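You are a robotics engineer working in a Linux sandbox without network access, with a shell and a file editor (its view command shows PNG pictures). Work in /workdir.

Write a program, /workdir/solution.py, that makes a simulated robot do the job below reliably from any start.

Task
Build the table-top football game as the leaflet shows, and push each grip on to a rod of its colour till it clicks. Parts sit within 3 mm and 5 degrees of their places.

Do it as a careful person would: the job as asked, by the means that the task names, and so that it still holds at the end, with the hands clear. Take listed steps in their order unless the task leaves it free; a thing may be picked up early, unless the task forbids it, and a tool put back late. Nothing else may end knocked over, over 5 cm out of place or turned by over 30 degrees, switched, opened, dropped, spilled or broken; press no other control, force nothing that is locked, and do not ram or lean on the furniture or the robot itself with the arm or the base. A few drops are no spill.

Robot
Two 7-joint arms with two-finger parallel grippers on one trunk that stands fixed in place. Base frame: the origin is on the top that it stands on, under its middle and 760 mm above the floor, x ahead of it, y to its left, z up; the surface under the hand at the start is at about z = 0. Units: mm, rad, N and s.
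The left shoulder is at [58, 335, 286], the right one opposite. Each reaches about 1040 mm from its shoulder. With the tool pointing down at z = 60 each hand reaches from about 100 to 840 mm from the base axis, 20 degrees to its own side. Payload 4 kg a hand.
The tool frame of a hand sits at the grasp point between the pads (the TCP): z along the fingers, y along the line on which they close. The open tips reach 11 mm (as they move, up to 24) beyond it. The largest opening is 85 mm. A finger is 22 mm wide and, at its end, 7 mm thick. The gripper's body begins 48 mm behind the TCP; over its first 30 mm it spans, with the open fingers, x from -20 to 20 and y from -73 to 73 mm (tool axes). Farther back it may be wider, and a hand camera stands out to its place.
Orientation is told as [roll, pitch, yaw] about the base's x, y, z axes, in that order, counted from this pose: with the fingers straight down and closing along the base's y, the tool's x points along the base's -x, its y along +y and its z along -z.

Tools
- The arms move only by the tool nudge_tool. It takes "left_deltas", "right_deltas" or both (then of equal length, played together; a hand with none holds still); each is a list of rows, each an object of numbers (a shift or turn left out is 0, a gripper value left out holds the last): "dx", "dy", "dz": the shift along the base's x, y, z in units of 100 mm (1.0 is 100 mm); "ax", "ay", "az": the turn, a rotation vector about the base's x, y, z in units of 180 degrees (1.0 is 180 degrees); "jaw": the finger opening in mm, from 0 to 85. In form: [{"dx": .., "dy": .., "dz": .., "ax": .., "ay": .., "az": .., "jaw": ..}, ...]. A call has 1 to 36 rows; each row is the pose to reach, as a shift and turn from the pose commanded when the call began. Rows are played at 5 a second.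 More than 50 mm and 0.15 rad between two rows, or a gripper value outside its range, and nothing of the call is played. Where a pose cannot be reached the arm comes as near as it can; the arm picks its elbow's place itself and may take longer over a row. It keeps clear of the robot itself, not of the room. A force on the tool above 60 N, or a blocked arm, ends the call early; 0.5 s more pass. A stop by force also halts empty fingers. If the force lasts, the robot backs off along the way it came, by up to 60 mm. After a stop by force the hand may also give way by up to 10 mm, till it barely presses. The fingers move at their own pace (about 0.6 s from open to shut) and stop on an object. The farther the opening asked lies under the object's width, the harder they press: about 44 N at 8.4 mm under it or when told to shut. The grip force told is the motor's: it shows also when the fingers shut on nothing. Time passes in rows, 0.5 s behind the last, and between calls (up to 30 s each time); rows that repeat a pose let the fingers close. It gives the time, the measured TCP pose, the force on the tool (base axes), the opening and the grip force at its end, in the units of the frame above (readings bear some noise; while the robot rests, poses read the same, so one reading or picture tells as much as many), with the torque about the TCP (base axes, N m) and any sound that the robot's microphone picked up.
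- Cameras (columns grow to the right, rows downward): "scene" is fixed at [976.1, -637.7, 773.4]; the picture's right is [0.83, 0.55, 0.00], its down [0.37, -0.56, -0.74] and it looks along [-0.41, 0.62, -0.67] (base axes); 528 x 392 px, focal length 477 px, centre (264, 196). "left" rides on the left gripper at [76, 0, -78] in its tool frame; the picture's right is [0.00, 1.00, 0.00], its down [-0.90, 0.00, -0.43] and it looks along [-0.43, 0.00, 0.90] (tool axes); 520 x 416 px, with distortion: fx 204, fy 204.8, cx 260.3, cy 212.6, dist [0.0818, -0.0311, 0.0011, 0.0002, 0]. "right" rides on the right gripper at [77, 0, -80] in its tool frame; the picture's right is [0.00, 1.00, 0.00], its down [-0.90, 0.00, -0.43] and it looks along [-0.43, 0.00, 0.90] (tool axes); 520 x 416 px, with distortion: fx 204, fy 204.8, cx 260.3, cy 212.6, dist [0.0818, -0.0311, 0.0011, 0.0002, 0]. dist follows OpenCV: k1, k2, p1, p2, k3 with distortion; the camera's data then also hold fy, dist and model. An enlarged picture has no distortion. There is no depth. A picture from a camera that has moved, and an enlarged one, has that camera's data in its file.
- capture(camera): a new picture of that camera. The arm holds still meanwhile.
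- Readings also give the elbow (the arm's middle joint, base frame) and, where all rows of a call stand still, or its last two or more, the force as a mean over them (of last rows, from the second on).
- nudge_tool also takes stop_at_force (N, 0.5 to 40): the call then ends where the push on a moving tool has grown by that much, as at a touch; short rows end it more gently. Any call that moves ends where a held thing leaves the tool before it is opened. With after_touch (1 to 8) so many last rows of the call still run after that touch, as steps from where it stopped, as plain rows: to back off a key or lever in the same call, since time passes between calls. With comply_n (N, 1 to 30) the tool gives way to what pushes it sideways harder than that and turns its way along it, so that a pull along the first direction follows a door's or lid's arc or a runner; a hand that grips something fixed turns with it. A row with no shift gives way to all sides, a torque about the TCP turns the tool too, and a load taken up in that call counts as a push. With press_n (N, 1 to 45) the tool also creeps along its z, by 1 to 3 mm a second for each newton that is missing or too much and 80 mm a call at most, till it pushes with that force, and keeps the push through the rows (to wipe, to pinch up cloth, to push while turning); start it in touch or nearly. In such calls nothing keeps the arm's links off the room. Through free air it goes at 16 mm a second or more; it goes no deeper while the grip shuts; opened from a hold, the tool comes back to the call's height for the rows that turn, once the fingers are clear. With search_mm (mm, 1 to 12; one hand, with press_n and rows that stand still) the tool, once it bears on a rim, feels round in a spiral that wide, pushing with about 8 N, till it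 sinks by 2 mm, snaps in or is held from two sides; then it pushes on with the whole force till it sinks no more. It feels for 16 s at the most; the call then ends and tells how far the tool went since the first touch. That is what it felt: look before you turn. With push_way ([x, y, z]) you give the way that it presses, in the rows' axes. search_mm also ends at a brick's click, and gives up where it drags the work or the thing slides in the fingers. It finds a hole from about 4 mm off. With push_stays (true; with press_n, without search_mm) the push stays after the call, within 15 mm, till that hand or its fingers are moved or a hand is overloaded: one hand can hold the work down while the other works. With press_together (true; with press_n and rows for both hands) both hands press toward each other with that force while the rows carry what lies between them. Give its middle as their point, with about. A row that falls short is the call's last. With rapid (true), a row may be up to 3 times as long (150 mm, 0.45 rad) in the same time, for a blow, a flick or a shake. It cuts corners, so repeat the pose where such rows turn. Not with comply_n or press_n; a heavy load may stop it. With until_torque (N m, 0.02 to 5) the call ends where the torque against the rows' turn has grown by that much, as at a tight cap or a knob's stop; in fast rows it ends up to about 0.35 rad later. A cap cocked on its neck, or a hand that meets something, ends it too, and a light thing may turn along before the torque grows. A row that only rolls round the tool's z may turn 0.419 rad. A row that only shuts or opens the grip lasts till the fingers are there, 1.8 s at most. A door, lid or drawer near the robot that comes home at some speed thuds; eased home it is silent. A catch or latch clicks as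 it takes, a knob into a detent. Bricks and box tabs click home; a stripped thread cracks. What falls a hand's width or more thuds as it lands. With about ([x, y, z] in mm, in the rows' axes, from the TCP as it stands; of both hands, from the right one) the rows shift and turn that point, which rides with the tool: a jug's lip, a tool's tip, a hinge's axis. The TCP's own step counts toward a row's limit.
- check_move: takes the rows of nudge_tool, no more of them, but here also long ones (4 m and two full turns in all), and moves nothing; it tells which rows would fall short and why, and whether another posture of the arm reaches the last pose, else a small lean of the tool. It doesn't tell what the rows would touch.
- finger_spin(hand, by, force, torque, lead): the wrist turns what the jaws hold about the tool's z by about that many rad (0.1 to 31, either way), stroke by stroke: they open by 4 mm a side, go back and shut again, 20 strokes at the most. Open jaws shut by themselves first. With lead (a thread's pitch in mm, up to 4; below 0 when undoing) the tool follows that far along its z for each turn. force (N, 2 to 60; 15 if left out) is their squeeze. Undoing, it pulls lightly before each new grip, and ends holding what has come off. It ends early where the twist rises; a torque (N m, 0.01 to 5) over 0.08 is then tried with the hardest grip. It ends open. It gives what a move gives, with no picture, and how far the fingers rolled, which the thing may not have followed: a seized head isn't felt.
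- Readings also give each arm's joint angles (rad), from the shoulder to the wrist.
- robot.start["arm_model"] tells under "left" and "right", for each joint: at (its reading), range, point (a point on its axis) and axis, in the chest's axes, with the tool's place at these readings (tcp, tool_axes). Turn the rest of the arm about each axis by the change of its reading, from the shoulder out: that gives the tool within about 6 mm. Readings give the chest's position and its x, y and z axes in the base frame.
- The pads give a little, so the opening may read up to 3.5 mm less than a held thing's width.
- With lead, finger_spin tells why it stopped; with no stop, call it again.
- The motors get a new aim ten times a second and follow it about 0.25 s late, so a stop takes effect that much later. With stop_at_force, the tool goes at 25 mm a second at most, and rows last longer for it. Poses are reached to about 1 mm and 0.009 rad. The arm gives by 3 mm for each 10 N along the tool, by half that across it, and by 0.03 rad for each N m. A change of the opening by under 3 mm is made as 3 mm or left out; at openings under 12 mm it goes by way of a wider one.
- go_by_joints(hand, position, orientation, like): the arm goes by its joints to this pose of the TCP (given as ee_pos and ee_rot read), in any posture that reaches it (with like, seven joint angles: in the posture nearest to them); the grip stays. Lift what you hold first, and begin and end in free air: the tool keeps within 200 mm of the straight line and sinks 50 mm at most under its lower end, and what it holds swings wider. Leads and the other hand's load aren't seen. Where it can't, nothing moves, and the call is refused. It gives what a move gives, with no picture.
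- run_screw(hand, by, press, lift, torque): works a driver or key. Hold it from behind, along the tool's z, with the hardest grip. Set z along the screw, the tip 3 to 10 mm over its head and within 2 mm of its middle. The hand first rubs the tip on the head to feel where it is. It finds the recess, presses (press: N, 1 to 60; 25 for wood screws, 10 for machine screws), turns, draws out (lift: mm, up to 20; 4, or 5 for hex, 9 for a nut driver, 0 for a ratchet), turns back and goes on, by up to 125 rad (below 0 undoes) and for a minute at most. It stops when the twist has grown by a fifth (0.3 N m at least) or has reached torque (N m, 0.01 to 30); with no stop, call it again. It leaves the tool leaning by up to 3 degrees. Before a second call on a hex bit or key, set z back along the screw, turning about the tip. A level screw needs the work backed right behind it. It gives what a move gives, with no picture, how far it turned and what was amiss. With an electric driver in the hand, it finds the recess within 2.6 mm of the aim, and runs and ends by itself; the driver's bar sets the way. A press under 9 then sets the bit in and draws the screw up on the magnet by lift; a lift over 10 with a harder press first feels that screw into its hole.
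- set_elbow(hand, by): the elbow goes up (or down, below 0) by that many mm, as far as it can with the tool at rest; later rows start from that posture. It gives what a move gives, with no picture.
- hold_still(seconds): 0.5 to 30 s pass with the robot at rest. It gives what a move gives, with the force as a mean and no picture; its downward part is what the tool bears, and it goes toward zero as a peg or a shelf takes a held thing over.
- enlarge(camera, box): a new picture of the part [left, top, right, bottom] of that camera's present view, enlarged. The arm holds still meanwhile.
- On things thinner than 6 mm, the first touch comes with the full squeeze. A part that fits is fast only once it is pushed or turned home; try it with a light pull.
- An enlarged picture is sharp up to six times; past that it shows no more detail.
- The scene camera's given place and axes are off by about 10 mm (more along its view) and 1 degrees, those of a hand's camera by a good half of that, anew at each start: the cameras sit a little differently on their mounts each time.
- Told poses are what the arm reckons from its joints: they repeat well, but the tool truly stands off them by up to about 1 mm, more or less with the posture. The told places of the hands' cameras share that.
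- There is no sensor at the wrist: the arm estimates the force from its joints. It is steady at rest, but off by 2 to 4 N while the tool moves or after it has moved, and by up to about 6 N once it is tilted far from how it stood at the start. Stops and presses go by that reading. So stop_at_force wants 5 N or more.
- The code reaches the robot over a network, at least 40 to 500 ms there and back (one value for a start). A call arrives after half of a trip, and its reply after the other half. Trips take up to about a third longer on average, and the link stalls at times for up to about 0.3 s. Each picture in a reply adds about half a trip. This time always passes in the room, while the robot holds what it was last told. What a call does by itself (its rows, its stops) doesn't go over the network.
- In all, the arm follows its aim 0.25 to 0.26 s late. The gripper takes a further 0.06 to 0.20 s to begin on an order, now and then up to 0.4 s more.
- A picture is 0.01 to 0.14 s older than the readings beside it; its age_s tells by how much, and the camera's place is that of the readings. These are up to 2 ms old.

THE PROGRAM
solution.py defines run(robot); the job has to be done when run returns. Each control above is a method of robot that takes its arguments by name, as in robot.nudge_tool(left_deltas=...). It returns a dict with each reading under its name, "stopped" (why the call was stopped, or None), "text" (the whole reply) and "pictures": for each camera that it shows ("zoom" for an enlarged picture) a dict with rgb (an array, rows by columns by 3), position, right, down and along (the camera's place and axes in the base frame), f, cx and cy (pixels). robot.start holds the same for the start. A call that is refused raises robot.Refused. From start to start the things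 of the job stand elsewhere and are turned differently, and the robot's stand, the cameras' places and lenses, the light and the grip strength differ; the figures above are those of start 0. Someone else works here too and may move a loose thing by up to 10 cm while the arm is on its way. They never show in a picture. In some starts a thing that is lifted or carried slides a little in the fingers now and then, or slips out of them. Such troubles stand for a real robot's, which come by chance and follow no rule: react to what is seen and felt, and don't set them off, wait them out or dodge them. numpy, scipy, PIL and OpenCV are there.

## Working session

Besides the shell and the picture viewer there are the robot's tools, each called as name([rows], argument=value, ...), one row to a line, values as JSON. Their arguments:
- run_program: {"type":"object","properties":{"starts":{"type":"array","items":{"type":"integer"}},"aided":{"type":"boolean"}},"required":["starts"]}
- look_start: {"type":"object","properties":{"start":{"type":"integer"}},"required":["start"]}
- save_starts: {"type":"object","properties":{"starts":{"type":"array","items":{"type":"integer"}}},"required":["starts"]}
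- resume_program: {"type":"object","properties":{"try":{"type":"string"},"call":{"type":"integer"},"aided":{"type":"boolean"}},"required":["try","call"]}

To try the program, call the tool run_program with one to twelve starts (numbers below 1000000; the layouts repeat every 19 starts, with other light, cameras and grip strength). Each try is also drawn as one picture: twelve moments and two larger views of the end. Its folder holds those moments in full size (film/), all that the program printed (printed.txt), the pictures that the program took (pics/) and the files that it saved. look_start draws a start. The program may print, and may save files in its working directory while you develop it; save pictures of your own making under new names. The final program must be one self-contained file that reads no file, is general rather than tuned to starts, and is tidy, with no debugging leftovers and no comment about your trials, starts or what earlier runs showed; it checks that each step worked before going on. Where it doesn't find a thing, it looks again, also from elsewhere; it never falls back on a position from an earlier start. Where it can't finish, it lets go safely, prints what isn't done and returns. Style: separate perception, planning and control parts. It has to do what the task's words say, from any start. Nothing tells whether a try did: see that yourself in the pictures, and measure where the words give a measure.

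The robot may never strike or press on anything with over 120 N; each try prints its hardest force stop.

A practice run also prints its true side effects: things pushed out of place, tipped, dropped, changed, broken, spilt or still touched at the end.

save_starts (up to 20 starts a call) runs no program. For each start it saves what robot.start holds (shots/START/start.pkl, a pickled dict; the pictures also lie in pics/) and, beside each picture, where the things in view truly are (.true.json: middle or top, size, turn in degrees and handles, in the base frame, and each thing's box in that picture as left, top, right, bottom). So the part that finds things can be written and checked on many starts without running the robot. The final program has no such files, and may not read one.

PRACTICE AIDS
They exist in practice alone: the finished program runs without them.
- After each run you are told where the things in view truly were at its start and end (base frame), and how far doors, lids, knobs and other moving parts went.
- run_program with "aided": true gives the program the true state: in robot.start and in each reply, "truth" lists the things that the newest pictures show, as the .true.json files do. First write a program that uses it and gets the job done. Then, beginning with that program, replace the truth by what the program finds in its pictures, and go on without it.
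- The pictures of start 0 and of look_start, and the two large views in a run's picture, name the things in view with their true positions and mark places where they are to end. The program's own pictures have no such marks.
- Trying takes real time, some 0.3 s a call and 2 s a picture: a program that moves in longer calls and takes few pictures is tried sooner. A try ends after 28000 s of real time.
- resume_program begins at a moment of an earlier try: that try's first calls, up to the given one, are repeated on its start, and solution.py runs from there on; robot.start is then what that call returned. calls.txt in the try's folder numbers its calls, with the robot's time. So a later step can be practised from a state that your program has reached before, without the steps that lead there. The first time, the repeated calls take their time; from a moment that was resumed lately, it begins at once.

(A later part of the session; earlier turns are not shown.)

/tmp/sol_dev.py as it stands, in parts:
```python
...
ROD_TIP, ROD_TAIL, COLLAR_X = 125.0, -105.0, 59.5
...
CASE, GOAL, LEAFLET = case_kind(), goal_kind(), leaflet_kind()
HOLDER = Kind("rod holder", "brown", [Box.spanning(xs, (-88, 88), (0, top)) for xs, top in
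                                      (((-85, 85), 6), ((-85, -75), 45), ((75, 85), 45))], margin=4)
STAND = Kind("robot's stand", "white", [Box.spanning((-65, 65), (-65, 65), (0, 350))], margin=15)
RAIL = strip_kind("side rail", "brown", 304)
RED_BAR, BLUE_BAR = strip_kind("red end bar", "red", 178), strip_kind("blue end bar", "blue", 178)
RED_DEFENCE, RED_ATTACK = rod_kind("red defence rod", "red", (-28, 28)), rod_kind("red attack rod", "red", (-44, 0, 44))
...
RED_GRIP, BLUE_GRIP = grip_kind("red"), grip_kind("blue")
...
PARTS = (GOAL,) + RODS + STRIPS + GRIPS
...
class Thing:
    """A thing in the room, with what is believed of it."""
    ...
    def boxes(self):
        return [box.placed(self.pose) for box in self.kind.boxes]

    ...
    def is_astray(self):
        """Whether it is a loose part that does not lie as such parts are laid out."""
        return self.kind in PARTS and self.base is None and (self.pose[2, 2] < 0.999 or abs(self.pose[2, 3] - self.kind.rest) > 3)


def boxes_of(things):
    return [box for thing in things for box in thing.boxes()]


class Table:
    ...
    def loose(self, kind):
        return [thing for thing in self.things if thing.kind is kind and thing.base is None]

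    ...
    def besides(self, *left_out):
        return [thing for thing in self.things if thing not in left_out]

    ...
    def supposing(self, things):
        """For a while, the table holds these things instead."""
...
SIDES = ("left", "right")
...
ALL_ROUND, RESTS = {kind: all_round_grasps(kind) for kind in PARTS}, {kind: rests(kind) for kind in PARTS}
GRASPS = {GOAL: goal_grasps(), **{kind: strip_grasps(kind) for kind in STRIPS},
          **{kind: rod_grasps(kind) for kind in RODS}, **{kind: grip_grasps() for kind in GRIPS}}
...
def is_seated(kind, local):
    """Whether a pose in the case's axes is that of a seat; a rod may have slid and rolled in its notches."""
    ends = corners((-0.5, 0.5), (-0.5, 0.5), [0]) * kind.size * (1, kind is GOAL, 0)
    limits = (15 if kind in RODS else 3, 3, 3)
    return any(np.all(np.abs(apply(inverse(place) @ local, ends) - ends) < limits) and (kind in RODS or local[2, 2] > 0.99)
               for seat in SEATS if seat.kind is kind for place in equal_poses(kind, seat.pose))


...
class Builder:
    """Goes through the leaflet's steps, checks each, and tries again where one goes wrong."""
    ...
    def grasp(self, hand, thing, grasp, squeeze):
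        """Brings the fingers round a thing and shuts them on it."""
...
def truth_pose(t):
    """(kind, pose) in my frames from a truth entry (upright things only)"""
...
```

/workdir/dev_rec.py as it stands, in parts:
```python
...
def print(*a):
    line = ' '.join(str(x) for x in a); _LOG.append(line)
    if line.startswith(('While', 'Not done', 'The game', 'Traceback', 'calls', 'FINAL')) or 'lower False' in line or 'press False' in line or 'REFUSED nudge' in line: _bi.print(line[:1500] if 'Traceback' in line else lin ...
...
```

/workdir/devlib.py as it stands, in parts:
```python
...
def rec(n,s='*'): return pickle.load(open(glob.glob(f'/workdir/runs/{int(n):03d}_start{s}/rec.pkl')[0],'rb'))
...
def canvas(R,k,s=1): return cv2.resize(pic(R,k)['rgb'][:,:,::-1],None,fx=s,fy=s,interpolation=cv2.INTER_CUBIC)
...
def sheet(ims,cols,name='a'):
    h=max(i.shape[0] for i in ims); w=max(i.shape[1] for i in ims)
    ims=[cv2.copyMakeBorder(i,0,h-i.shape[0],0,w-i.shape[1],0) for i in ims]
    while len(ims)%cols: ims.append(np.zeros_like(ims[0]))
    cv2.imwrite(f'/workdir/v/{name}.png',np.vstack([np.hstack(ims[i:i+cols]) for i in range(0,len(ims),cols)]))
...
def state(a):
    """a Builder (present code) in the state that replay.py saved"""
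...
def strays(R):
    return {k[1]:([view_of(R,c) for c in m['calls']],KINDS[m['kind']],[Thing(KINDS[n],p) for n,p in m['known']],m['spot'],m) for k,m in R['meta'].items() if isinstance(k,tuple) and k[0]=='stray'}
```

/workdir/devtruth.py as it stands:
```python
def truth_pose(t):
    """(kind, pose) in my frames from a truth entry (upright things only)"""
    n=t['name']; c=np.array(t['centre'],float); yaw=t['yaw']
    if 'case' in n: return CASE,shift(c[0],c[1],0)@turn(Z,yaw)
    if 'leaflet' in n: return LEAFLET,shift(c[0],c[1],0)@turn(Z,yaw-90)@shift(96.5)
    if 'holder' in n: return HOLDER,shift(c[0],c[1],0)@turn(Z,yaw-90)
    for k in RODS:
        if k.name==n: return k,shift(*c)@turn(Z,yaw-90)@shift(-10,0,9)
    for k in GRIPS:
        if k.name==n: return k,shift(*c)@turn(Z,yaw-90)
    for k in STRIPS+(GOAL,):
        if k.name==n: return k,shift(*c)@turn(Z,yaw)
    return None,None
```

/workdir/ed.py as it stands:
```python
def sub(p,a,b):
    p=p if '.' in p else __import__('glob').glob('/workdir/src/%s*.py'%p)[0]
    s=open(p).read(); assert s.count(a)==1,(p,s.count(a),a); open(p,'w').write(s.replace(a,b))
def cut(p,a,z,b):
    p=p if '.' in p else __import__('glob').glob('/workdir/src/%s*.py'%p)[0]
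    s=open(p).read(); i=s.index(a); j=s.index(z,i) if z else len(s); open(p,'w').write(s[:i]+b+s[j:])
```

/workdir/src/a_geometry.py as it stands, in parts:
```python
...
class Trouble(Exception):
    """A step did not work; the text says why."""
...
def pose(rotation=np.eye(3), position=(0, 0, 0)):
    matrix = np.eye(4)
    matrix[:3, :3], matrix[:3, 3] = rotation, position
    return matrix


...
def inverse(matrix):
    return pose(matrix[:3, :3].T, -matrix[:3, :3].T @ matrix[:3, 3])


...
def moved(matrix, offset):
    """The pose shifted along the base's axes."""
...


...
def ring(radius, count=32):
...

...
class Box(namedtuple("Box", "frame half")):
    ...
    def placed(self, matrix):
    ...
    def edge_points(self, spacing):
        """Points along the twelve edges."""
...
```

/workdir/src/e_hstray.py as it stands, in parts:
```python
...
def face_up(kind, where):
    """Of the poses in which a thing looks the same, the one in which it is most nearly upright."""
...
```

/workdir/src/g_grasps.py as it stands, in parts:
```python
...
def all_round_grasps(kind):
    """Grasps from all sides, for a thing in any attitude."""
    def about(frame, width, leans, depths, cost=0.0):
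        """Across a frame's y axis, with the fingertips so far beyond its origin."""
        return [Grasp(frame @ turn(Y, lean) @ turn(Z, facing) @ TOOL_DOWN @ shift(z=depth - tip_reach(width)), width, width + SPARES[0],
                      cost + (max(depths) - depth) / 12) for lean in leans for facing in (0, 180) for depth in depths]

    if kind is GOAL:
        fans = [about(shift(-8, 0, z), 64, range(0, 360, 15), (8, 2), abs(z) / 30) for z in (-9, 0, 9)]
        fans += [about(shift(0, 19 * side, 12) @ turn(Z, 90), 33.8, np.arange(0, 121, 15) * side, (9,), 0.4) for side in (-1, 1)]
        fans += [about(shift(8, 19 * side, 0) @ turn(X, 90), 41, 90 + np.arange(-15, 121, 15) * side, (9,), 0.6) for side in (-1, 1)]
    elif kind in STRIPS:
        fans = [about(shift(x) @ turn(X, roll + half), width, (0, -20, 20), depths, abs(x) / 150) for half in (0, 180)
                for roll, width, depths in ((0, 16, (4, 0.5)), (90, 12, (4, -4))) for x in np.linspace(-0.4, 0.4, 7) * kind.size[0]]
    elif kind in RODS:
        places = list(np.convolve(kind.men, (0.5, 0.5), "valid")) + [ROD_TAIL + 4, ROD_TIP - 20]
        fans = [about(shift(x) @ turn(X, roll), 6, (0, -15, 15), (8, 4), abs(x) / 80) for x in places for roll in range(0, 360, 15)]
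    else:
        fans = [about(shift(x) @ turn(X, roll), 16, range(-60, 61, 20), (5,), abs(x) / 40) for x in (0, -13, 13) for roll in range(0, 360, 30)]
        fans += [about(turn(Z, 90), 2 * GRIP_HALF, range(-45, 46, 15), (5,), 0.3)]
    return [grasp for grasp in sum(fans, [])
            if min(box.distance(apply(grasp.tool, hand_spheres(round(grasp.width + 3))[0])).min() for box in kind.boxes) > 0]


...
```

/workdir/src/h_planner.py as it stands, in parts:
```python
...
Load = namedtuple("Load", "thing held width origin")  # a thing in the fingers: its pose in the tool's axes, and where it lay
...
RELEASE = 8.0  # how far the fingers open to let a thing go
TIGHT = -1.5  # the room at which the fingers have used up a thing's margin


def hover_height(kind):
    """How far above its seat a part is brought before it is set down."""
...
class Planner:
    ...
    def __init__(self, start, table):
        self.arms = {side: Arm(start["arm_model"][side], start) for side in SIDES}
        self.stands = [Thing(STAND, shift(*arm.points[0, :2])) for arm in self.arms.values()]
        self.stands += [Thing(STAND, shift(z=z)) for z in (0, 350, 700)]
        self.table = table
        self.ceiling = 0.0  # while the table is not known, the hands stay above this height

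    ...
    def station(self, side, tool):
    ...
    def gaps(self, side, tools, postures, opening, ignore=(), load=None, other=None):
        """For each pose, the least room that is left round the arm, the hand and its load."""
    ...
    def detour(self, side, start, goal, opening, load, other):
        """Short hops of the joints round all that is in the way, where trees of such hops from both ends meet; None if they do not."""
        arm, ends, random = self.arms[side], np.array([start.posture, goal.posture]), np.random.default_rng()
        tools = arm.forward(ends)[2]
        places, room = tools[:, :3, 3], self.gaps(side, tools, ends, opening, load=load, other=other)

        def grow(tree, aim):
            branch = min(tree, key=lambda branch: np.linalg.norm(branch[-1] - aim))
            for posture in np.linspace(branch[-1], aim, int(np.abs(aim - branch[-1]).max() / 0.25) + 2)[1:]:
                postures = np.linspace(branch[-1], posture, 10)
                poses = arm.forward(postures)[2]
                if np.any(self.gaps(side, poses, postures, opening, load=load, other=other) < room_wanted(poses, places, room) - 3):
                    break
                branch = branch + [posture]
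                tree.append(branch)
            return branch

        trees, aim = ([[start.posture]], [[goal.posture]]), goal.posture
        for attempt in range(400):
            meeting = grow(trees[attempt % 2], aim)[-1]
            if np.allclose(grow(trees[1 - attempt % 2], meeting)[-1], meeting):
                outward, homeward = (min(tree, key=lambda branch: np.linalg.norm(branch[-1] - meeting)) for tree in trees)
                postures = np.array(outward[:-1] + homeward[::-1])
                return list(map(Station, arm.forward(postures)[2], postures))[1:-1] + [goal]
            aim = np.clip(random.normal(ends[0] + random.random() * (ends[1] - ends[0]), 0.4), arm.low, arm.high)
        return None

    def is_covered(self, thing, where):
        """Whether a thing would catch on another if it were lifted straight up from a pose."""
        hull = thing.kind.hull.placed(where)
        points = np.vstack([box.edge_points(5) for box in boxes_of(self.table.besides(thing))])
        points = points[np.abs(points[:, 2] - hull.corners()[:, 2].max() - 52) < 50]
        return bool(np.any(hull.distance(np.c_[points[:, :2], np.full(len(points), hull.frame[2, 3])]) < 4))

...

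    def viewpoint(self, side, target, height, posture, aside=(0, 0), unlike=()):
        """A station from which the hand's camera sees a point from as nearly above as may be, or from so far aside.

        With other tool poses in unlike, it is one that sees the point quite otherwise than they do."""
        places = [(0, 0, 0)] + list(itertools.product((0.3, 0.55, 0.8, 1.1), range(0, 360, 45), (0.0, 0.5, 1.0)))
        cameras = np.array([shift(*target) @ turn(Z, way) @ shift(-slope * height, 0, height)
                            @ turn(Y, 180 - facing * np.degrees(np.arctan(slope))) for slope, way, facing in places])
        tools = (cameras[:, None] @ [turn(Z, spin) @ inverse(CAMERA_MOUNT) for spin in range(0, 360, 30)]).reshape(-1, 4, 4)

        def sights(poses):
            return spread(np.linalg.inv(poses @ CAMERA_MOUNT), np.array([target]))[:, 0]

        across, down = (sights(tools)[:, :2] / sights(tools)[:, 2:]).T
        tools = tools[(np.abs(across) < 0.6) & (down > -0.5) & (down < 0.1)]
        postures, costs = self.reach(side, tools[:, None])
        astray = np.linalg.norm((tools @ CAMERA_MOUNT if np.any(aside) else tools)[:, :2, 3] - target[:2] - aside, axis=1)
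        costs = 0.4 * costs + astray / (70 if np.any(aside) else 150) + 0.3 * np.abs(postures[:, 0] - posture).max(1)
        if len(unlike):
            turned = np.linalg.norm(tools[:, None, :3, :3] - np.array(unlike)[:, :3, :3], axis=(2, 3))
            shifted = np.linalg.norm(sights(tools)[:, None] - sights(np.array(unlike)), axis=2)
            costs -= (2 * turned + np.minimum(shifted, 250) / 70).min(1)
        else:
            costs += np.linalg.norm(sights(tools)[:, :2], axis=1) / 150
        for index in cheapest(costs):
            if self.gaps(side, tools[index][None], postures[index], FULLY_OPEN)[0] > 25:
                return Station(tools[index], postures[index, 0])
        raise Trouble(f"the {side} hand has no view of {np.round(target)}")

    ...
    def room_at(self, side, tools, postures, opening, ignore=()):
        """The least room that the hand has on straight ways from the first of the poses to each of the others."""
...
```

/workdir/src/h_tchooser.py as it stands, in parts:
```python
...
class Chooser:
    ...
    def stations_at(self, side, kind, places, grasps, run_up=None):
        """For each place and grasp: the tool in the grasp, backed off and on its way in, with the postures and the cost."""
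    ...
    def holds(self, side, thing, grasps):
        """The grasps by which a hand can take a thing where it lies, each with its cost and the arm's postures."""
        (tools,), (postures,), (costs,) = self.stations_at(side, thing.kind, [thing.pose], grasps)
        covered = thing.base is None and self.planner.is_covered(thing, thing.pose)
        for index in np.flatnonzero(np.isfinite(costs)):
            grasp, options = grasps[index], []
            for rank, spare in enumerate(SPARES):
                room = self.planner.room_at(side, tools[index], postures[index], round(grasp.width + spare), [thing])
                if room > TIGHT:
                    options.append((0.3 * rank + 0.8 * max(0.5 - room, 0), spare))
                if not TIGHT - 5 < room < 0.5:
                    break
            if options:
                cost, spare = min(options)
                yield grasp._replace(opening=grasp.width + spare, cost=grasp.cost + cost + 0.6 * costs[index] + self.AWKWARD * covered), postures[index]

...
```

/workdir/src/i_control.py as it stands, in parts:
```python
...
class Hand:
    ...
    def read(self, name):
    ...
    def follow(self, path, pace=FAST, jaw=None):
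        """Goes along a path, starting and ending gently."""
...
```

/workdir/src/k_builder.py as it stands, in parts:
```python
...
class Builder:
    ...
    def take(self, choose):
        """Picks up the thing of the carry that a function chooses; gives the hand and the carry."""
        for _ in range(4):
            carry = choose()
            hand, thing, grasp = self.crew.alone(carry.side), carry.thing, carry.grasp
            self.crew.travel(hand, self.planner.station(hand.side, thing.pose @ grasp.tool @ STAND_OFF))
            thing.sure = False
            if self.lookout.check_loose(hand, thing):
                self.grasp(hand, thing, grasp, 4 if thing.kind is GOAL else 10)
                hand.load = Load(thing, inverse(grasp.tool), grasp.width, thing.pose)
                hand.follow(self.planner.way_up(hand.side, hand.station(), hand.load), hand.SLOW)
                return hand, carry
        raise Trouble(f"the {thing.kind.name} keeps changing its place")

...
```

```bash
cd /workdir && export OMP_NUM_THREADS=1 && cat > /tmp/s6.py <<'EOF'
exec(open('devlib.py').read())
R=rec(30,39); last={}
for k in range(890,1050):
    n,kw,r=R['log'][k-1]
    if isinstance(r,str): continue
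    for t in r.get('truth',[]):
        if t['name'] in ('red defence rod','red end bar','blue attack rod') or t['name']=='side rail':
            key=t['name']+(str(t['centre'][0]>475) if t['name']=='side rail' else ''); v=(t['centre'],t['yaw'],t['tilt'])
            if last.get(key)!=v: print(k,n,key,v); last[key]=v
    if 973<=k<=984: print('    ',k,n,np.round(r.get('left_ee_pos',0)),r.get('left_width'),r.get('left_ft_force'),r['stopped'])
sheet([canvas(R,c) for c in [c for c in range(958,985) if R['log'][c-1][0]=='enlarge']],4)
EOF
python3 /tmp/s6.py
```

```text
890 enlarge red defence rod ([486.0, -64.0, 40.0], 90.0, 90)
890 enlarge blue attack rod ([465.0, -5.0, 40.0], -90.0, 90)
890 enlarge side railFalse ([395.0, 24.0, 60.0], 90.0, 0)
890 enlarge red end bar ([634.0, 90.0, 6.0], -107.0, 0)
890 enlarge side railTrue ([555.0, 25.0, 60.0], -90.0, 180)
899 nudge_tool red end bar ([635.0, 90.0, 6.0], -107.0, 0)
900 nudge_tool red end bar ([634.0, 90.0, 51.0], -107.0, 0)
901 nudge_tool red end bar ([525.0, 2.0, 147.0], -157.0, 0)
902 nudge_tool red defence rod ([485.0, -66.0, 40.0], 90.0, 90)
902 nudge_tool blue attack rod ([465.0, -4.0, 40.0], -90.0, 90)
902 nudge_tool red end bar ([500.0, -26.0, 63.0], -132.0, 90)
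     973 enlarge 0 None None None
     974 go_by_joints [218. 766. 380.] 85.2 [-0.9, 0.7, -0.1] None
     975 go_by_joints [218. 766. 380.] 85.2 [-1.0, 0.8, -0.4] None
     976 go_by_joints [480. 601. 307.] 85.2 [-0.6, 1.2, -0.8] None
     977 go_by_joints [590. 278. 237.] 85.2 [-1.2, 0.9, -0.3] None
     978 go_by_joints [456. -70. 170.] 85.2 [-0.8, 0.8, -1.6] None
     979 enlarge 0 None None None
     980 nudge_tool [492. -38.  87.] 25.7 [-0.2, 1.7, -0.8] None
981 nudge_tool red defence rod ([485.0, -65.0, 40.0], 90.0, 90)
981 nudge_tool red end bar ([501.0, -27.0, 63.0], -133.0, 89)
     981 nudge_tool [492. -38.  87.] 12.1 [-0.2, 1.8, -0.6] None
982 nudge_tool red defence rod ([479.0, -71.0, 66.0], 87.0, 107)
982 nudge_tool blue attack rod ([465.0, -5.0, 40.0], -90.0, 90)
982 nudge_tool side railFalse ([400.0, 27.0, 87.0], 92.0, 10)
982 nudge_tool red end bar ([501.0, -26.0, 107.0], -133.0, 90)
982 nudge_tool side railTrue ([555.0, 25.0, 61.0], -90.0, 179)
     982 nudge_tool [491. -38. 131.] 12.1 [0.3, 1.6, -5.5] None
983 nudge_tool red defence rod ([478.0, -75.0, 59.0], -74.0, 91)
983 nudge_tool side railFalse ([403.0, 25.0, 65.0], 93.0, 2)
983 nudge_tool red end bar ([351.0, 300.0, 55.0], 173.0, 46)
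983 nudge_tool side railTrue ([555.0, 25.0, 62.0], -90.0, 179)
     983 nudge_tool [351. 279.  74.] 12.1 [0.0, 1.5, -0.4] None
     984 enlarge 0 None None None
985 nudge_tool red end bar ([350.0, 294.0, 24.0], 176.0, 46)
986 nudge_tool red end bar ([350.0, 294.0, 15.0], 176.0, 46)
987 nudge_tool red end bar ([350.0, 302.0, 8.0], 176.0, 90)
1012 nudge_tool red end bar ([351.0, 302.0, 53.0], 176.0, 90)
1013 nudge_tool red end bar ([426.0, 373.0, 57.0], -180.0, 44)
1014 enlarge red end bar ([426.0, 373.0, 57.0], -180.0, 45)
1015 nudge_tool red end bar ([425.0, 375.0, 19.0], -179.0, 44)
1016 nudge_tool red end bar ([425.0, 375.0, 10.0], -179.0, 44)
1017 nudge_tool red end bar ([426.0, 373.0, 9.0], -179.0, 31)
1018 nudge_tool red end bar ([426.0, 369.0, 6.0], -179.0, 0)
1040 nudge_tool red end bar ([426.0, 368.0, 52.0], -179.0, 0)
1041 nudge_tool red end bar ([473.0, -38.0, 162.0], -180.0, 0)
1043 nudge_tool red end bar ([475.0, -119.0, 118.0], 180.0, 0)
1045 nudge_tool red end bar ([475.0, -117.0, 98.0], 180.0, 1)
1046 nudge_tool red end bar ([475.0, -118.0, 83.0], 180.0, 1)
1047 enlarge red end bar ([475.0, -118.0, 84.0], 180.0, 1)
1048 nudge_tool red end bar ([476.0, -118.0, 81.0], 180.0, 0)
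1049 nudge_tool red end bar ([476.0, -118.0, 103.0], 180.0, 0)
```

View /workdir/v/a.png

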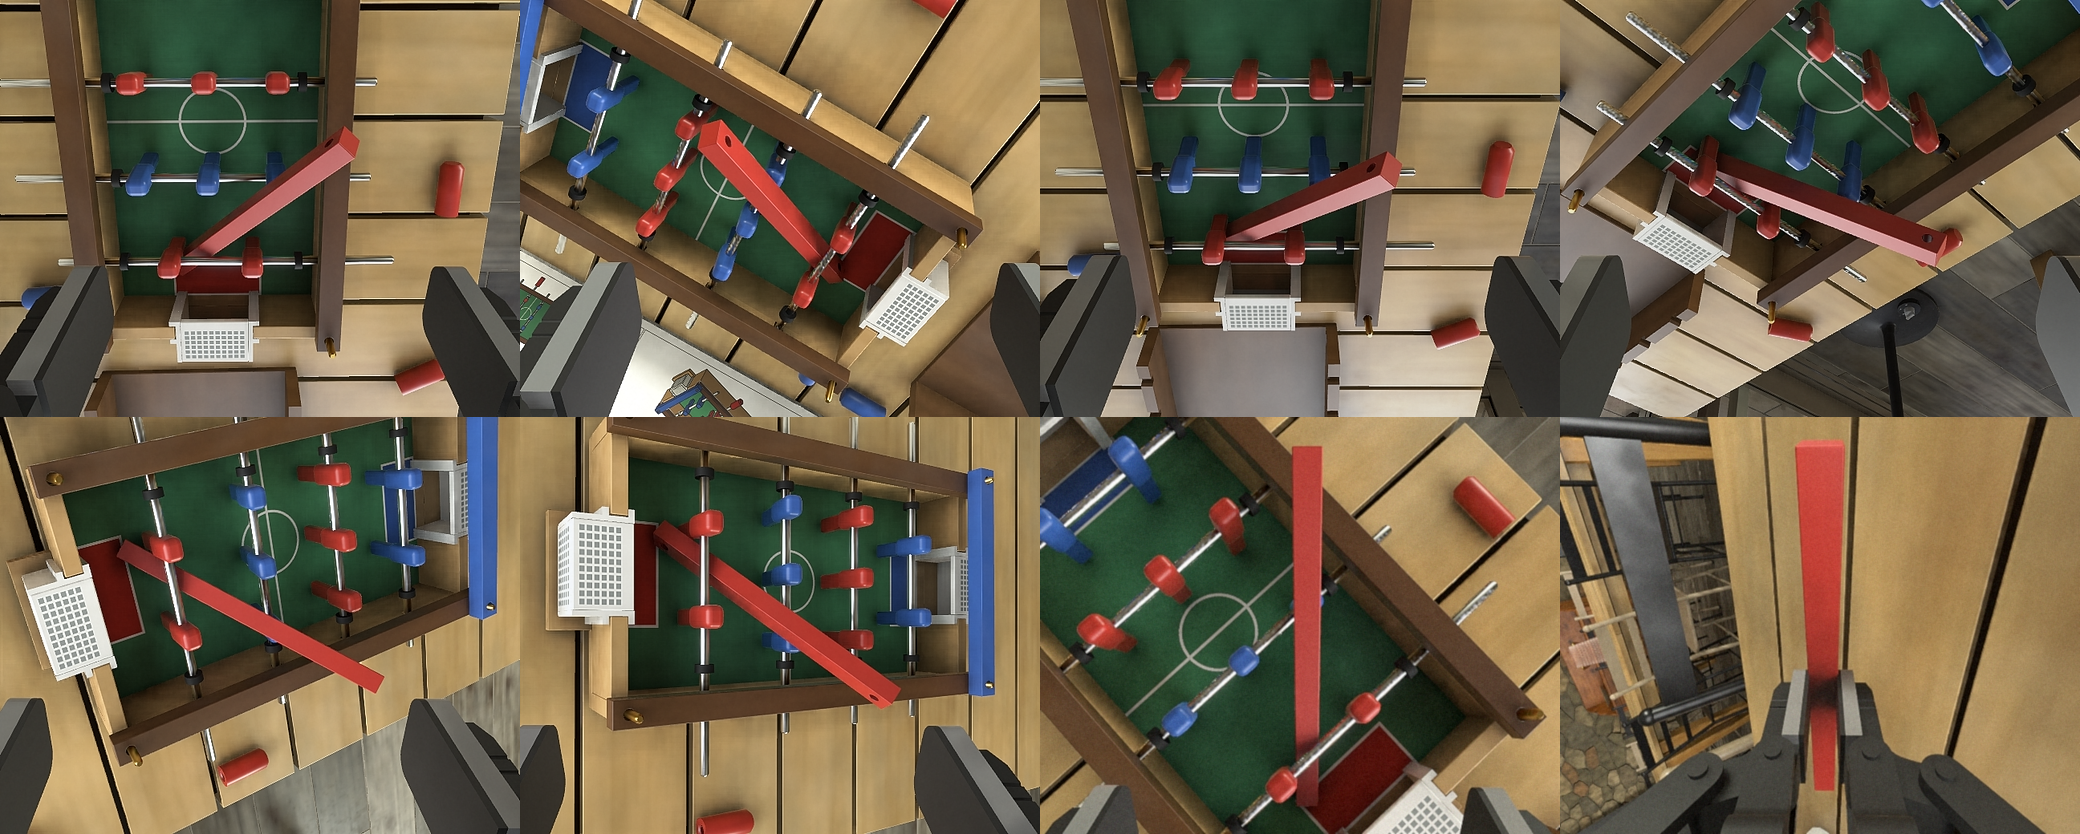

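```bash
cd /workdir && export OMP_NUM_THREADS=1 && sed -n 60,151p src/a_geometry.py && cat src/c_hand.py && cat > /tmp/e9.py <<'EOF'
exec(open('/workdir/ed.py').read())
cut('h_pl', '    def is_covered(', '    def viewpoint(', '''    def clearance(self, thing, shifts):
        """How close a thing would come to the parts that it nears on a way out, given by its shifts from where it lies."""
        others = [other for other in self.table.besides(thing) if other.kind not in (CASE, HOLDER)]
        points = np.vstack([box.edge_points(5) for box in boxes_of(others)])
        points = points[thing.kind.hull.placed(thing.pose).distance(points) < np.linalg.norm(shifts, axis=1).max() + 5]
        distances = np.min([box.distance(points - shifts[:, None]) for box in thing.boxes()], 0)
        return distances[distances < distances[0] - 1.5].min(initial=AMPLE)

    def is_covered(self, thing):
        """Whether a thing might catch on another if it were lifted straight up."""
        return self.clearance(thing, np.linspace(0 * Z, 100 * Z, 40)) < AMPLE

    def way_up(self, side, tool, posture, thing, width):
        """Tool poses that lift a thing from a grasp: straight up, or first out from under what covers it; None if it is caught."""
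        lift, axis = hover_height(thing.kind) * Z, thing.pose[:3, 0]
        if not self.is_covered(thing):
            return [moved(tool, lift)]
        load, ways = Load(thing, inverse(tool) @ thing.pose, width, thing.pose), [(self.clearance(thing, np.linspace(0 * Z, 100 * Z, 40)), [])]
        for distance, way in itertools.product((10, 20, 40, 70, 110), np.vstack([axis, -axis, np.pad(ring(1, 12), ((0, 0), (0, 1)))])):
            shifts = np.linspace(2 * Z, 2 * Z + distance * way, 12)
            tools = [moved(tool, offset) for offset in np.vstack([0 * Z, shifts, shifts[-1] + lift])]
            room = self.gaps(side, tools, np.tile(posture, (len(tools), 1)), round(width), load=load)
            if room.min() > min(room[0], 0) - 0.8:
                clearance = self.clearance(thing, np.vstack([0 * Z, shifts, np.linspace(shifts[-1], shifts[-1] + 100 * Z, 40)]))
                ways.append((clearance, tools[1:-1]))
                if clearance == AMPLE:
                    break
        clearance, tools = max(ways, key=lambda way: way[0])
        return tools + [moved(([tool] + tools)[-1], lift)] if clearance > TIGHT else None

''')
sub('h_pl', '''TIGHT = -1.5  # the room at which the fingers have used up a thing's margin
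''', '''TIGHT = -1.5  # the room at which the fingers have used up a thing's margin
AMPLE = 4.0  # the clearance with which a thing that is lifted is sure to pass another
''')
sub('h_tc', 'self.planner.is_covered(thing, thing.pose)', 'self.planner.is_covered(thing)')
sub('k_b', '''                self.grasp(hand, thing, grasp, 4 if thing.kind is GOAL else 10)
                hand.load = Load(thing, inverse(grasp.tool), grasp.width, thing.pose)
                hand.follow(self.planner.way_up(hand.side, hand.station(), hand.load), hand.SLOW)
''', '''                way_up = self.planner.way_up(hand.side, thing.pose @ grasp.tool, hand.station().posture, thing, grasp.width)
                if way_up is None:
                    raise Trouble(f"the {thing.kind.name} is caught under another part")
                self.grasp(hand, thing, grasp, 4 if thing.kind is GOAL else 10)
                hand.load = Load(thing, inverse(grasp.tool), grasp.width, thing.pose)
                hand.follow(way_up, hand.SLOW)
''')
EOF
python3 /tmp/e9.py; grep -n "stray red grip" runs/030_start44/log.txt | head -3 | cut -c1-200; (python3 replay.py 30:44:205 & python3 replay.py 30:39:576; wait)
```

```text
def to_vector(matrix):
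    return np.r_[matrix[:3, 3], Rotation.from_matrix(matrix[:3, :3]).as_rotvec()]


def moved(matrix, offset):
    """The pose shifted along the base's axes."""
    return pose(position=offset) @ matrix


def apart(a, b):
    """The distance and the angle (degrees) between two poses."""
    vector = to_vector(inverse(a) @ b)
    return np.linalg.norm(vector[:3]), np.degrees(np.linalg.norm(vector[3:]))


def between(a, b, share):
    return a @ from_vector(to_vector(inverse(a) @ b) * share)


def heading(vector):
    """The direction of a vector as seen from above, in degrees."""
    return np.degrees(np.arctan2(vector[1], vector[0]))


def levelled(matrix, z):
    """The upright pose at that height that is most like a pose."""
    return shift(*matrix[:2, 3], z) @ turn(Z, heading(matrix[:3, 0]))


def unit(vectors):
    return vectors / np.maximum(np.linalg.norm(vectors, axis=-1, keepdims=True), 1e-9)


def corners(xs, ys, zs):
    return np.array(list(itertools.product(xs, ys, zs)), float)


def lattice(low, high, steps):
    """The points of a regular grid."""
    return np.stack(np.meshgrid(*map(np.arange, low, high, steps)), -1).reshape(-1, 3).astype(float)


def ring(radius, count=32):
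    angles = np.arange(count) * 2 * np.pi / count
    return radius * np.c_[np.cos(angles), np.sin(angles)]


def lathed(*stations):
    """Points of a round body along x, from (x, radius) pairs."""
    return np.vstack([np.c_[np.full(32, x), ring(radius)] for x, radius in stations])


class Box(namedtuple("Box", "frame half")):
    """A box, given by the pose of its middle and half of its size."""

    @classmethod
    def spanning(cls, xs, ys, zs):
        low, high = np.sort([xs, ys, zs], axis=1).T
        return cls(pose(position=(low + high) / 2), (high - low) / 2)

    def placed(self, matrix):
        return Box(matrix @ self.frame, self.half)

    def corners(self):
        return apply(self.frame, corners(*[(-h, h) for h in self.half]))

    def edge_points(self, spacing):
        """Points along the twelve edges."""
        axes = [np.linspace(-h, h, int(2 * h / spacing) + 2) for h in self.half]
        grid = corners(*axes)
        return apply(self.frame, grid[np.isclose(np.abs(grid), self.half).sum(1) >= 2])

    def distance(self, points):
        """How far points lie outside of the box; below 0 within it."""
        over = np.abs(apply(inverse(self.frame), points)) - self.half
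        return np.linalg.norm(np.maximum(over, 0), axis=-1) + np.minimum(over.max(-1), 0)


def blocked(eye, points, boxes, margin=1.5):
    """Which points lie behind one of the boxes, as seen from the eye."""
    behind = np.zeros(len(points), bool)
    for box in boxes:
        origin = apply(inverse(box.frame), eye)
        rays = apply(inverse(box.frame), points) - origin + 1e-9
        crossings = (np.multiply.outer([-1, 1], box.half + margin) - origin)[:, None] / rays
        enters, leaves = crossings.min(0).max(1), crossings.max(0).min(1)
        behind |= (0 < enters) & (enters < leaves) & (enters < 1 - 3 * margin / np.linalg.norm(rays, axis=1))
    return behind


# ======================================================================================
# The hand: its shape in the tool's axes
# ======================================================================================

SIDES = ("left", "right")
TOOL_DOWN = turn(Y, 180)  # the pose from which the robot counts roll, pitch and yaw
CAMERA_MOUNT = shift(77.0, 0, -79.65) @ turn(Y, -25.5) @ turn(Z, 90)  # as the robot reckons it
FINGER_HALF, FULLY_OPEN = 11.0, 85


def tip_reach(opening):
    """How far the fingertips reach beyond the TCP; they swing back as they open."""
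    return np.sqrt(57.15 ** 2 - (opening / 2 - 4.6) ** 2) - 32.85


def finger_boxes(opening):
    """The pad, its carrier and the knuckles of both fingers."""
    tip, boxes = tip_reach(opening), []
    for side in (-1, 1):
        for half, thick, front, back in ((FINGER_HALF, 7.2, 0, 38), (8, 14.2, 6, 38), (19.5, 31, 38, tip + 48)):
            boxes.append(Box.spanning((-half, half), (side * opening / 2, side * (opening / 2 + thick)), (tip - back, tip - front)))
    return boxes


def hand_boxes(tool, opening):
    """What the hand's own camera sees of it."""
    return [box.placed(tool) for box in finger_boxes(opening) + [Box.spanning((-17, 17), (-70, 70), (-70, -48))]]


def hand_bulk(opening):
    """Spheres (x, y, z, radius) that cover the hand's palm, body and cameras."""
    palm = [(0, share * min(43 + opening / 6, 52), -68, 21) for share in (-1, -0.5, 0, 0.5, 1)]
    body = [(0, 0, z, 41) for z in (-105, -135, -165)] + [(-42, 0, -100, 25)]
    return np.array(palm + body + [(82, 0, -98, 26)] + [(58, y, -152, 26) for y in (-28, 0, 28)], float)


@functools.lru_cache(maxsize=None)
def hand_spheres(opening):
    """Spheres that cover the hand, as centres and radii; the fingers' edges are points."""
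    points = np.vstack([box.edge_points(spacing) for box, spacing in zip(finger_boxes(opening), (5, 6, 12) * 2)])
    spheres = np.vstack([np.c_[points, np.zeros(len(points))], hand_bulk(opening)])
    return spheres[:, :3], spheres[:, 3]


228:   [1025] stray red grip views 6 s0.71 at [472. 139.   8.] up [ 0.01 -0.16  0.99] true [(470.0, 139.0, 9.0, 90)] 2s
saved at 205
saved at 576
```

```bash
cd /workdir && export OMP_NUM_THREADS=1 && (python3 replay.py 30:44:1025 & python3 replay.py 30:39:973; wait) ; cat > /tmp/s7.py <<'EOF'
exec(open('devlib.py').read())
def explain(B,thing,grasps):
    P,C=B.planner,B.chooser
    for side in SIDES:
        (tools,),(postures,),(costs,)=C.stations_at(side,thing.kind,[thing.pose],grasps); out=[]
        for i in np.flatnonzero(np.isfinite(costs)):
            g=grasps[i]; r=P.room_at(side,tools[i],postures[i],round(g.width+6),[thing]); out.append((r,i))
        out.sort(reverse=True); print(side,'reachable',len(out),'holds',len(list(C.holds(side,thing,grasps))))
        for r,i in out[:3]:
            who={}
            for t in B.table.besides(thing):
                with B.table.supposing([t]): who[t.kind.name]=round(P.room_at(side,tools[i],postures[i],round(grasps[i].width+6),[thing]),1)
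            print('   ',round(r,1),grasps[i].width,tools[i][0][:3,2].round(2),sorted(who.items(),key=lambda e:e[1])[:2])
if __name__=='__main__':
  for a,kind in (('30:44:205',RED_DEFENCE),('30:44:1025',RED_GRIP)):
    B=state(a); t=B.table.loose(kind)[0]; print(a,t.pose[:3,3],t.pose[:3,0],t.is_astray(),B.planner.is_covered(t)); explain(B,t,ALL_ROUND[kind])
  for a,kind in (('30:39:576',RAIL),('30:39:973',RED_BAR)):
    B=state(a); P=B.planner
    for t in B.table.loose(kind):
        print(a,t.pose[:3,3],t.pose[:3,0],P.is_covered(t),P.clearance(t,np.linspace(0*Z,100*Z,40)))
        if P.is_covered(t):
            for side in SIDES:
                for g,q in sorted(B.chooser.holds(side,t,ALL_ROUND[kind] if t.is_astray() else GRASPS[kind]),key=lambda h:h[0].cost)[:3]:
                    t0=time.time(); w=P.way_up(side,t.pose@g.tool,q[0],t,g.width); print('  ',side,round(g.cost,1),w and (len(w),(w[-1]-t.pose@g.tool)[:3,3]),round(time.time()-t0,1))
EOF
python3 /tmp/s7.py
```

```text
saved at 782
saved at 785
30:44:205 [ 479.24 -191.72    6.23] [ 0.96 -0.28  0.  ] True False
left reachable 155 holds 0
    -6.7 6 [-0.01 -0.04 -1.  ] [('rod holder', np.float64(-6.7)), ('case', np.float64(0.5))]
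    -6.7 6 [-0.01 -0.04 -1.  ] [('rod holder', np.float64(-6.7)), ('case', np.float64(0.5))]
    -6.8 6 [-0.01 -0.04 -1.  ] [('rod holder', np.float64(-6.8)), ('case', np.float64(-3.5))]
right reachable 248 holds 0
    -2.2 6 [-0.26  0.04 -0.97] [('case', np.float64(-2.2)), ('goal', np.float64(-2.2))]
    -2.2 6 [-0.26  0.04 -0.97] [('case', np.float64(-2.2)), ('goal', np.float64(-2.2))]
    -4.4 6 [-0.19  0.28 -0.94] [('case', np.float64(-4.4)), ('goal', np.float64(-4.4))]
30:44:1025 [425.59 201.54   7.92] [0. 1. 0.] False False
left reachable 52 holds 24
    2.6 40.0 [-0.  0. -1.] [('case', np.float64(2.6)), ('goal', np.float64(2.6))]
    2.0 16 [-0.  0. -1.] [('case', np.float64(2.0)), ('goal', np.float64(2.0))]
    2.0 16 [-0.  0. -1.] [('case', np.float64(2.0)), ('goal', np.float64(2.0))]
right reachable 32 holds 15
    2.6 40.0 [-0.  0. -1.] [('case', np.float64(2.6)), ('goal', np.float64(2.6))]
    2.0 16 [-0.  0. -1.] [('case', np.float64(2.0)), ('goal', np.float64(2.0))]
    2.0 16 [-0.  0. -1.] [('case', np.float64(2.0)), ('goal', np.float64(2.0))]
30:39:576 [456.67 253.28   5.87] [ 1.    0.05 -0.  ] False 4.0
30:39:576 [577.67  97.28   6.  ] [0.01 1.   0.  ] True -5.962742111449273
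   left 3.3 None 1.8
   left 3.5 None 1.8
   left 3.8 None 1.7
30:39:973 [631.7   91.05   5.83] [0.29 0.96 0.  ] False 4.0DIVERGED at 782 enlarge go_by_joints
DIVERGED at 785 go_by_joints enlarge
```

```bash
cd /workdir && export OMP_NUM_THREADS=1 && cat > /tmp/e10.py <<'EOF'
exec(open('/workdir/ed.py').read())
sub('h_pl', '''        arm, ends, random = self.arms[side], np.array([start.posture, goal.posture]), np.random.default_rng()
''', '''        arm, ends, random = self.arms[side], np.array([start.posture, goal.posture]), self.random
''')
sub('h_pl', '''        self.table = table
''', '''        self.table, self.random = table, np.random.default_rng(0)
''')
sub('h_pl', '''        for distance, way in itertools.product((10, 20, 40, 70, 110), np.vstack([axis, -axis, np.pad(ring(1, 12), ((0, 0), (0, 1)))])):
            shifts = np.linspace(2 * Z, 2 * Z + distance * way, 12)
''', '''        headings = np.vstack([axis, -axis, np.pad(ring(1, 12), ((0, 0), (0, 1)))])
        for distance, rise, way in itertools.product((10, 20, 40, 70, 110), (2 * Z, 20 * Z), headings):
            shifts = np.linspace(rise, rise + distance * way, 12)
''')
sub('h_pl', "np.vstack([0 * Z, shifts, np.linspace(shifts[-1]", "np.vstack([np.linspace(0 * Z, rise, 8), shifts, np.linspace(shifts[-1]")
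sub('g_gr', "+ [ROD_TAIL + 4, ROD_TIP - 20]", "+ [ROD_TAIL + 4, -78, 78, ROD_TIP - 25, ROD_TIP - 4]")
open('/workdir/devlib.py','a').write('''
def stray_state(n,s,k,base=None):
    """a Builder whose table is as it was at a stray search, with the stray in it"""
    import types
    R=rec(n,s); V,kind,known,spot,m=strays(R)[k]; B=Builder(types.SimpleNamespace(start=R['start'])); T=B.table
    T.things=[t for t in known if t.kind is not STAND]; T.case=T.things[0]
    for t in T.things:
        if t.kind in PARTS and is_seated(t.kind,inverse(T.case.pose)@t.pose): t.base=T.case
    T.outline=cv2.convexHull(np.vstack([Thing(*truth_pose(t)).points() for c in range(1,60) if not isinstance(R['log'][c][2],str) for t in R['log'][c][2].get('truth',[]) if truth_pose(t)[0]]+[t.points() for t in B.planner.stands])[:,:2].astype(np.float32))
    t=Thing(kind,face_up(kind,m['pose'])); T.things.append(t); return B,t
''')
EOF
python3 /tmp/e10.py; cat > /tmp/s8.py <<'EOF'
exec(open('/tmp/s7.py').read().replace("__name__=='__main__'","0"))
for n,s,k in ((30,44,205),(30,44,1025)):
    B,t=stray_state(n,s,k); print(k,t.pose[:3,3],t.pose[:3,0],t.is_astray(),B.planner.is_covered(t)); explain(B,t,ALL_ROUND[t.kind])
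for n,s,k in ((30,39,576),(30,39,973)):
    B,t=stray_state(n,s,k); P=B.planner
    print(k,t.pose[:3,3],t.pose[:3,0],P.is_covered(t),P.clearance(t,np.linspace(0*Z,100*Z,40)))
    for side in SIDES:
        for g,q in sorted(B.chooser.holds(side,t,ALL_ROUND[t.kind]),key=lambda h:h[0].cost)[:3]:
            t0=time.time(); w=P.way_up(side,t.pose@g.tool,q[0],t,g.width); print('  ',side,round(g.cost,1),w and (len(w),(w[-1]-t.pose@g.tool)[:3,3]),round(time.time()-t0,1))
R=rec(30,44); sheet([canvas(R,c) for c in strays(R)[1025][4]['calls']],3)
EOF
python3 /tmp/s8.py
```

```text
205 [ 479.24 -191.72    6.23] [ 0.96 -0.28  0.  ] True False
left reachable 301 holds 0
    -3.0 6 [ 0.24 -0.11 -0.97] [('rod holder', np.float64(-3.0)), ('case', np.float64(-2.2))]
    -3.0 6 [ 0.24 -0.11 -0.97] [('rod holder', np.float64(-3.0)), ('case', np.float64(-2.2))]
    -5.3 6 [ 0.17 -0.35 -0.92] [('case', np.float64(-5.3)), ('goal', np.float64(-5.3))]
right reachable 506 holds 2
    -1.3 6 [-0.01 -0.04 -1.  ] [('blue attack rod', np.float64(-1.3)), ('case', np.float64(0.5))]
    -1.3 6 [-0.01 -0.04 -1.  ] [('blue attack rod', np.float64(-1.3)), ('case', np.float64(0.5))]
    -1.8 6 [ 0.06  0.21 -0.98] [('case', np.float64(-1.8)), ('goal', np.float64(-1.8))]
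1025 [471.9  139.37   8.43] [-0.3   0.95  0.01] False True
left reachable 44 holds 0
    -3.3 40.0 [ 0.48  0.16 -0.87] [('blue defence rod', np.float64(-3.3)), ('case', np.float64(-2.8))]
    -4.8 40.0 [-0.    0.01 -1.  ] [('case', np.float64(-4.8)), ('blue defence rod', np.float64(-4.2))]
    -4.8 40.0 [-0.    0.01 -1.  ] [('case', np.float64(-4.8)), ('blue defence rod', np.float64(-4.2))]
right reachable 35 holds 0
    -3.3 40.0 [ 0.48  0.16 -0.87] [('blue defence rod', np.float64(-3.3)), ('case', np.float64(-2.8))]
    -4.8 40.0 [-0.    0.01 -1.  ] [('case', np.float64(-4.8)), ('blue defence rod', np.float64(-4.2))]
    -4.8 40.0 [-0.    0.01 -1.  ] [('case', np.float64(-4.8)), ('blue defence rod', np.float64(-4.2))]
576 [577.67  97.28   7.97] [ 0.01  1.   -0.02] True -5.990355617375126
   left 3.8 (13, array([40.,  0., 65.])) 3.2
   left 3.8 (13, array([40.,  0., 65.])) 3.2
   left 3.9 (13, array([40.,  0., 65.])) 3.2
973 [498.32 -25.5   62.51] [0.58 0.64 0.49] True -5.995056637986977
   left 3.1 None 5.3
   left 3.1 None 4.6
   left 3.3 None 4.2
   right 3.1 None 5.0
   right 3.3 None 3.1
   right 3.4 None 4.0
```

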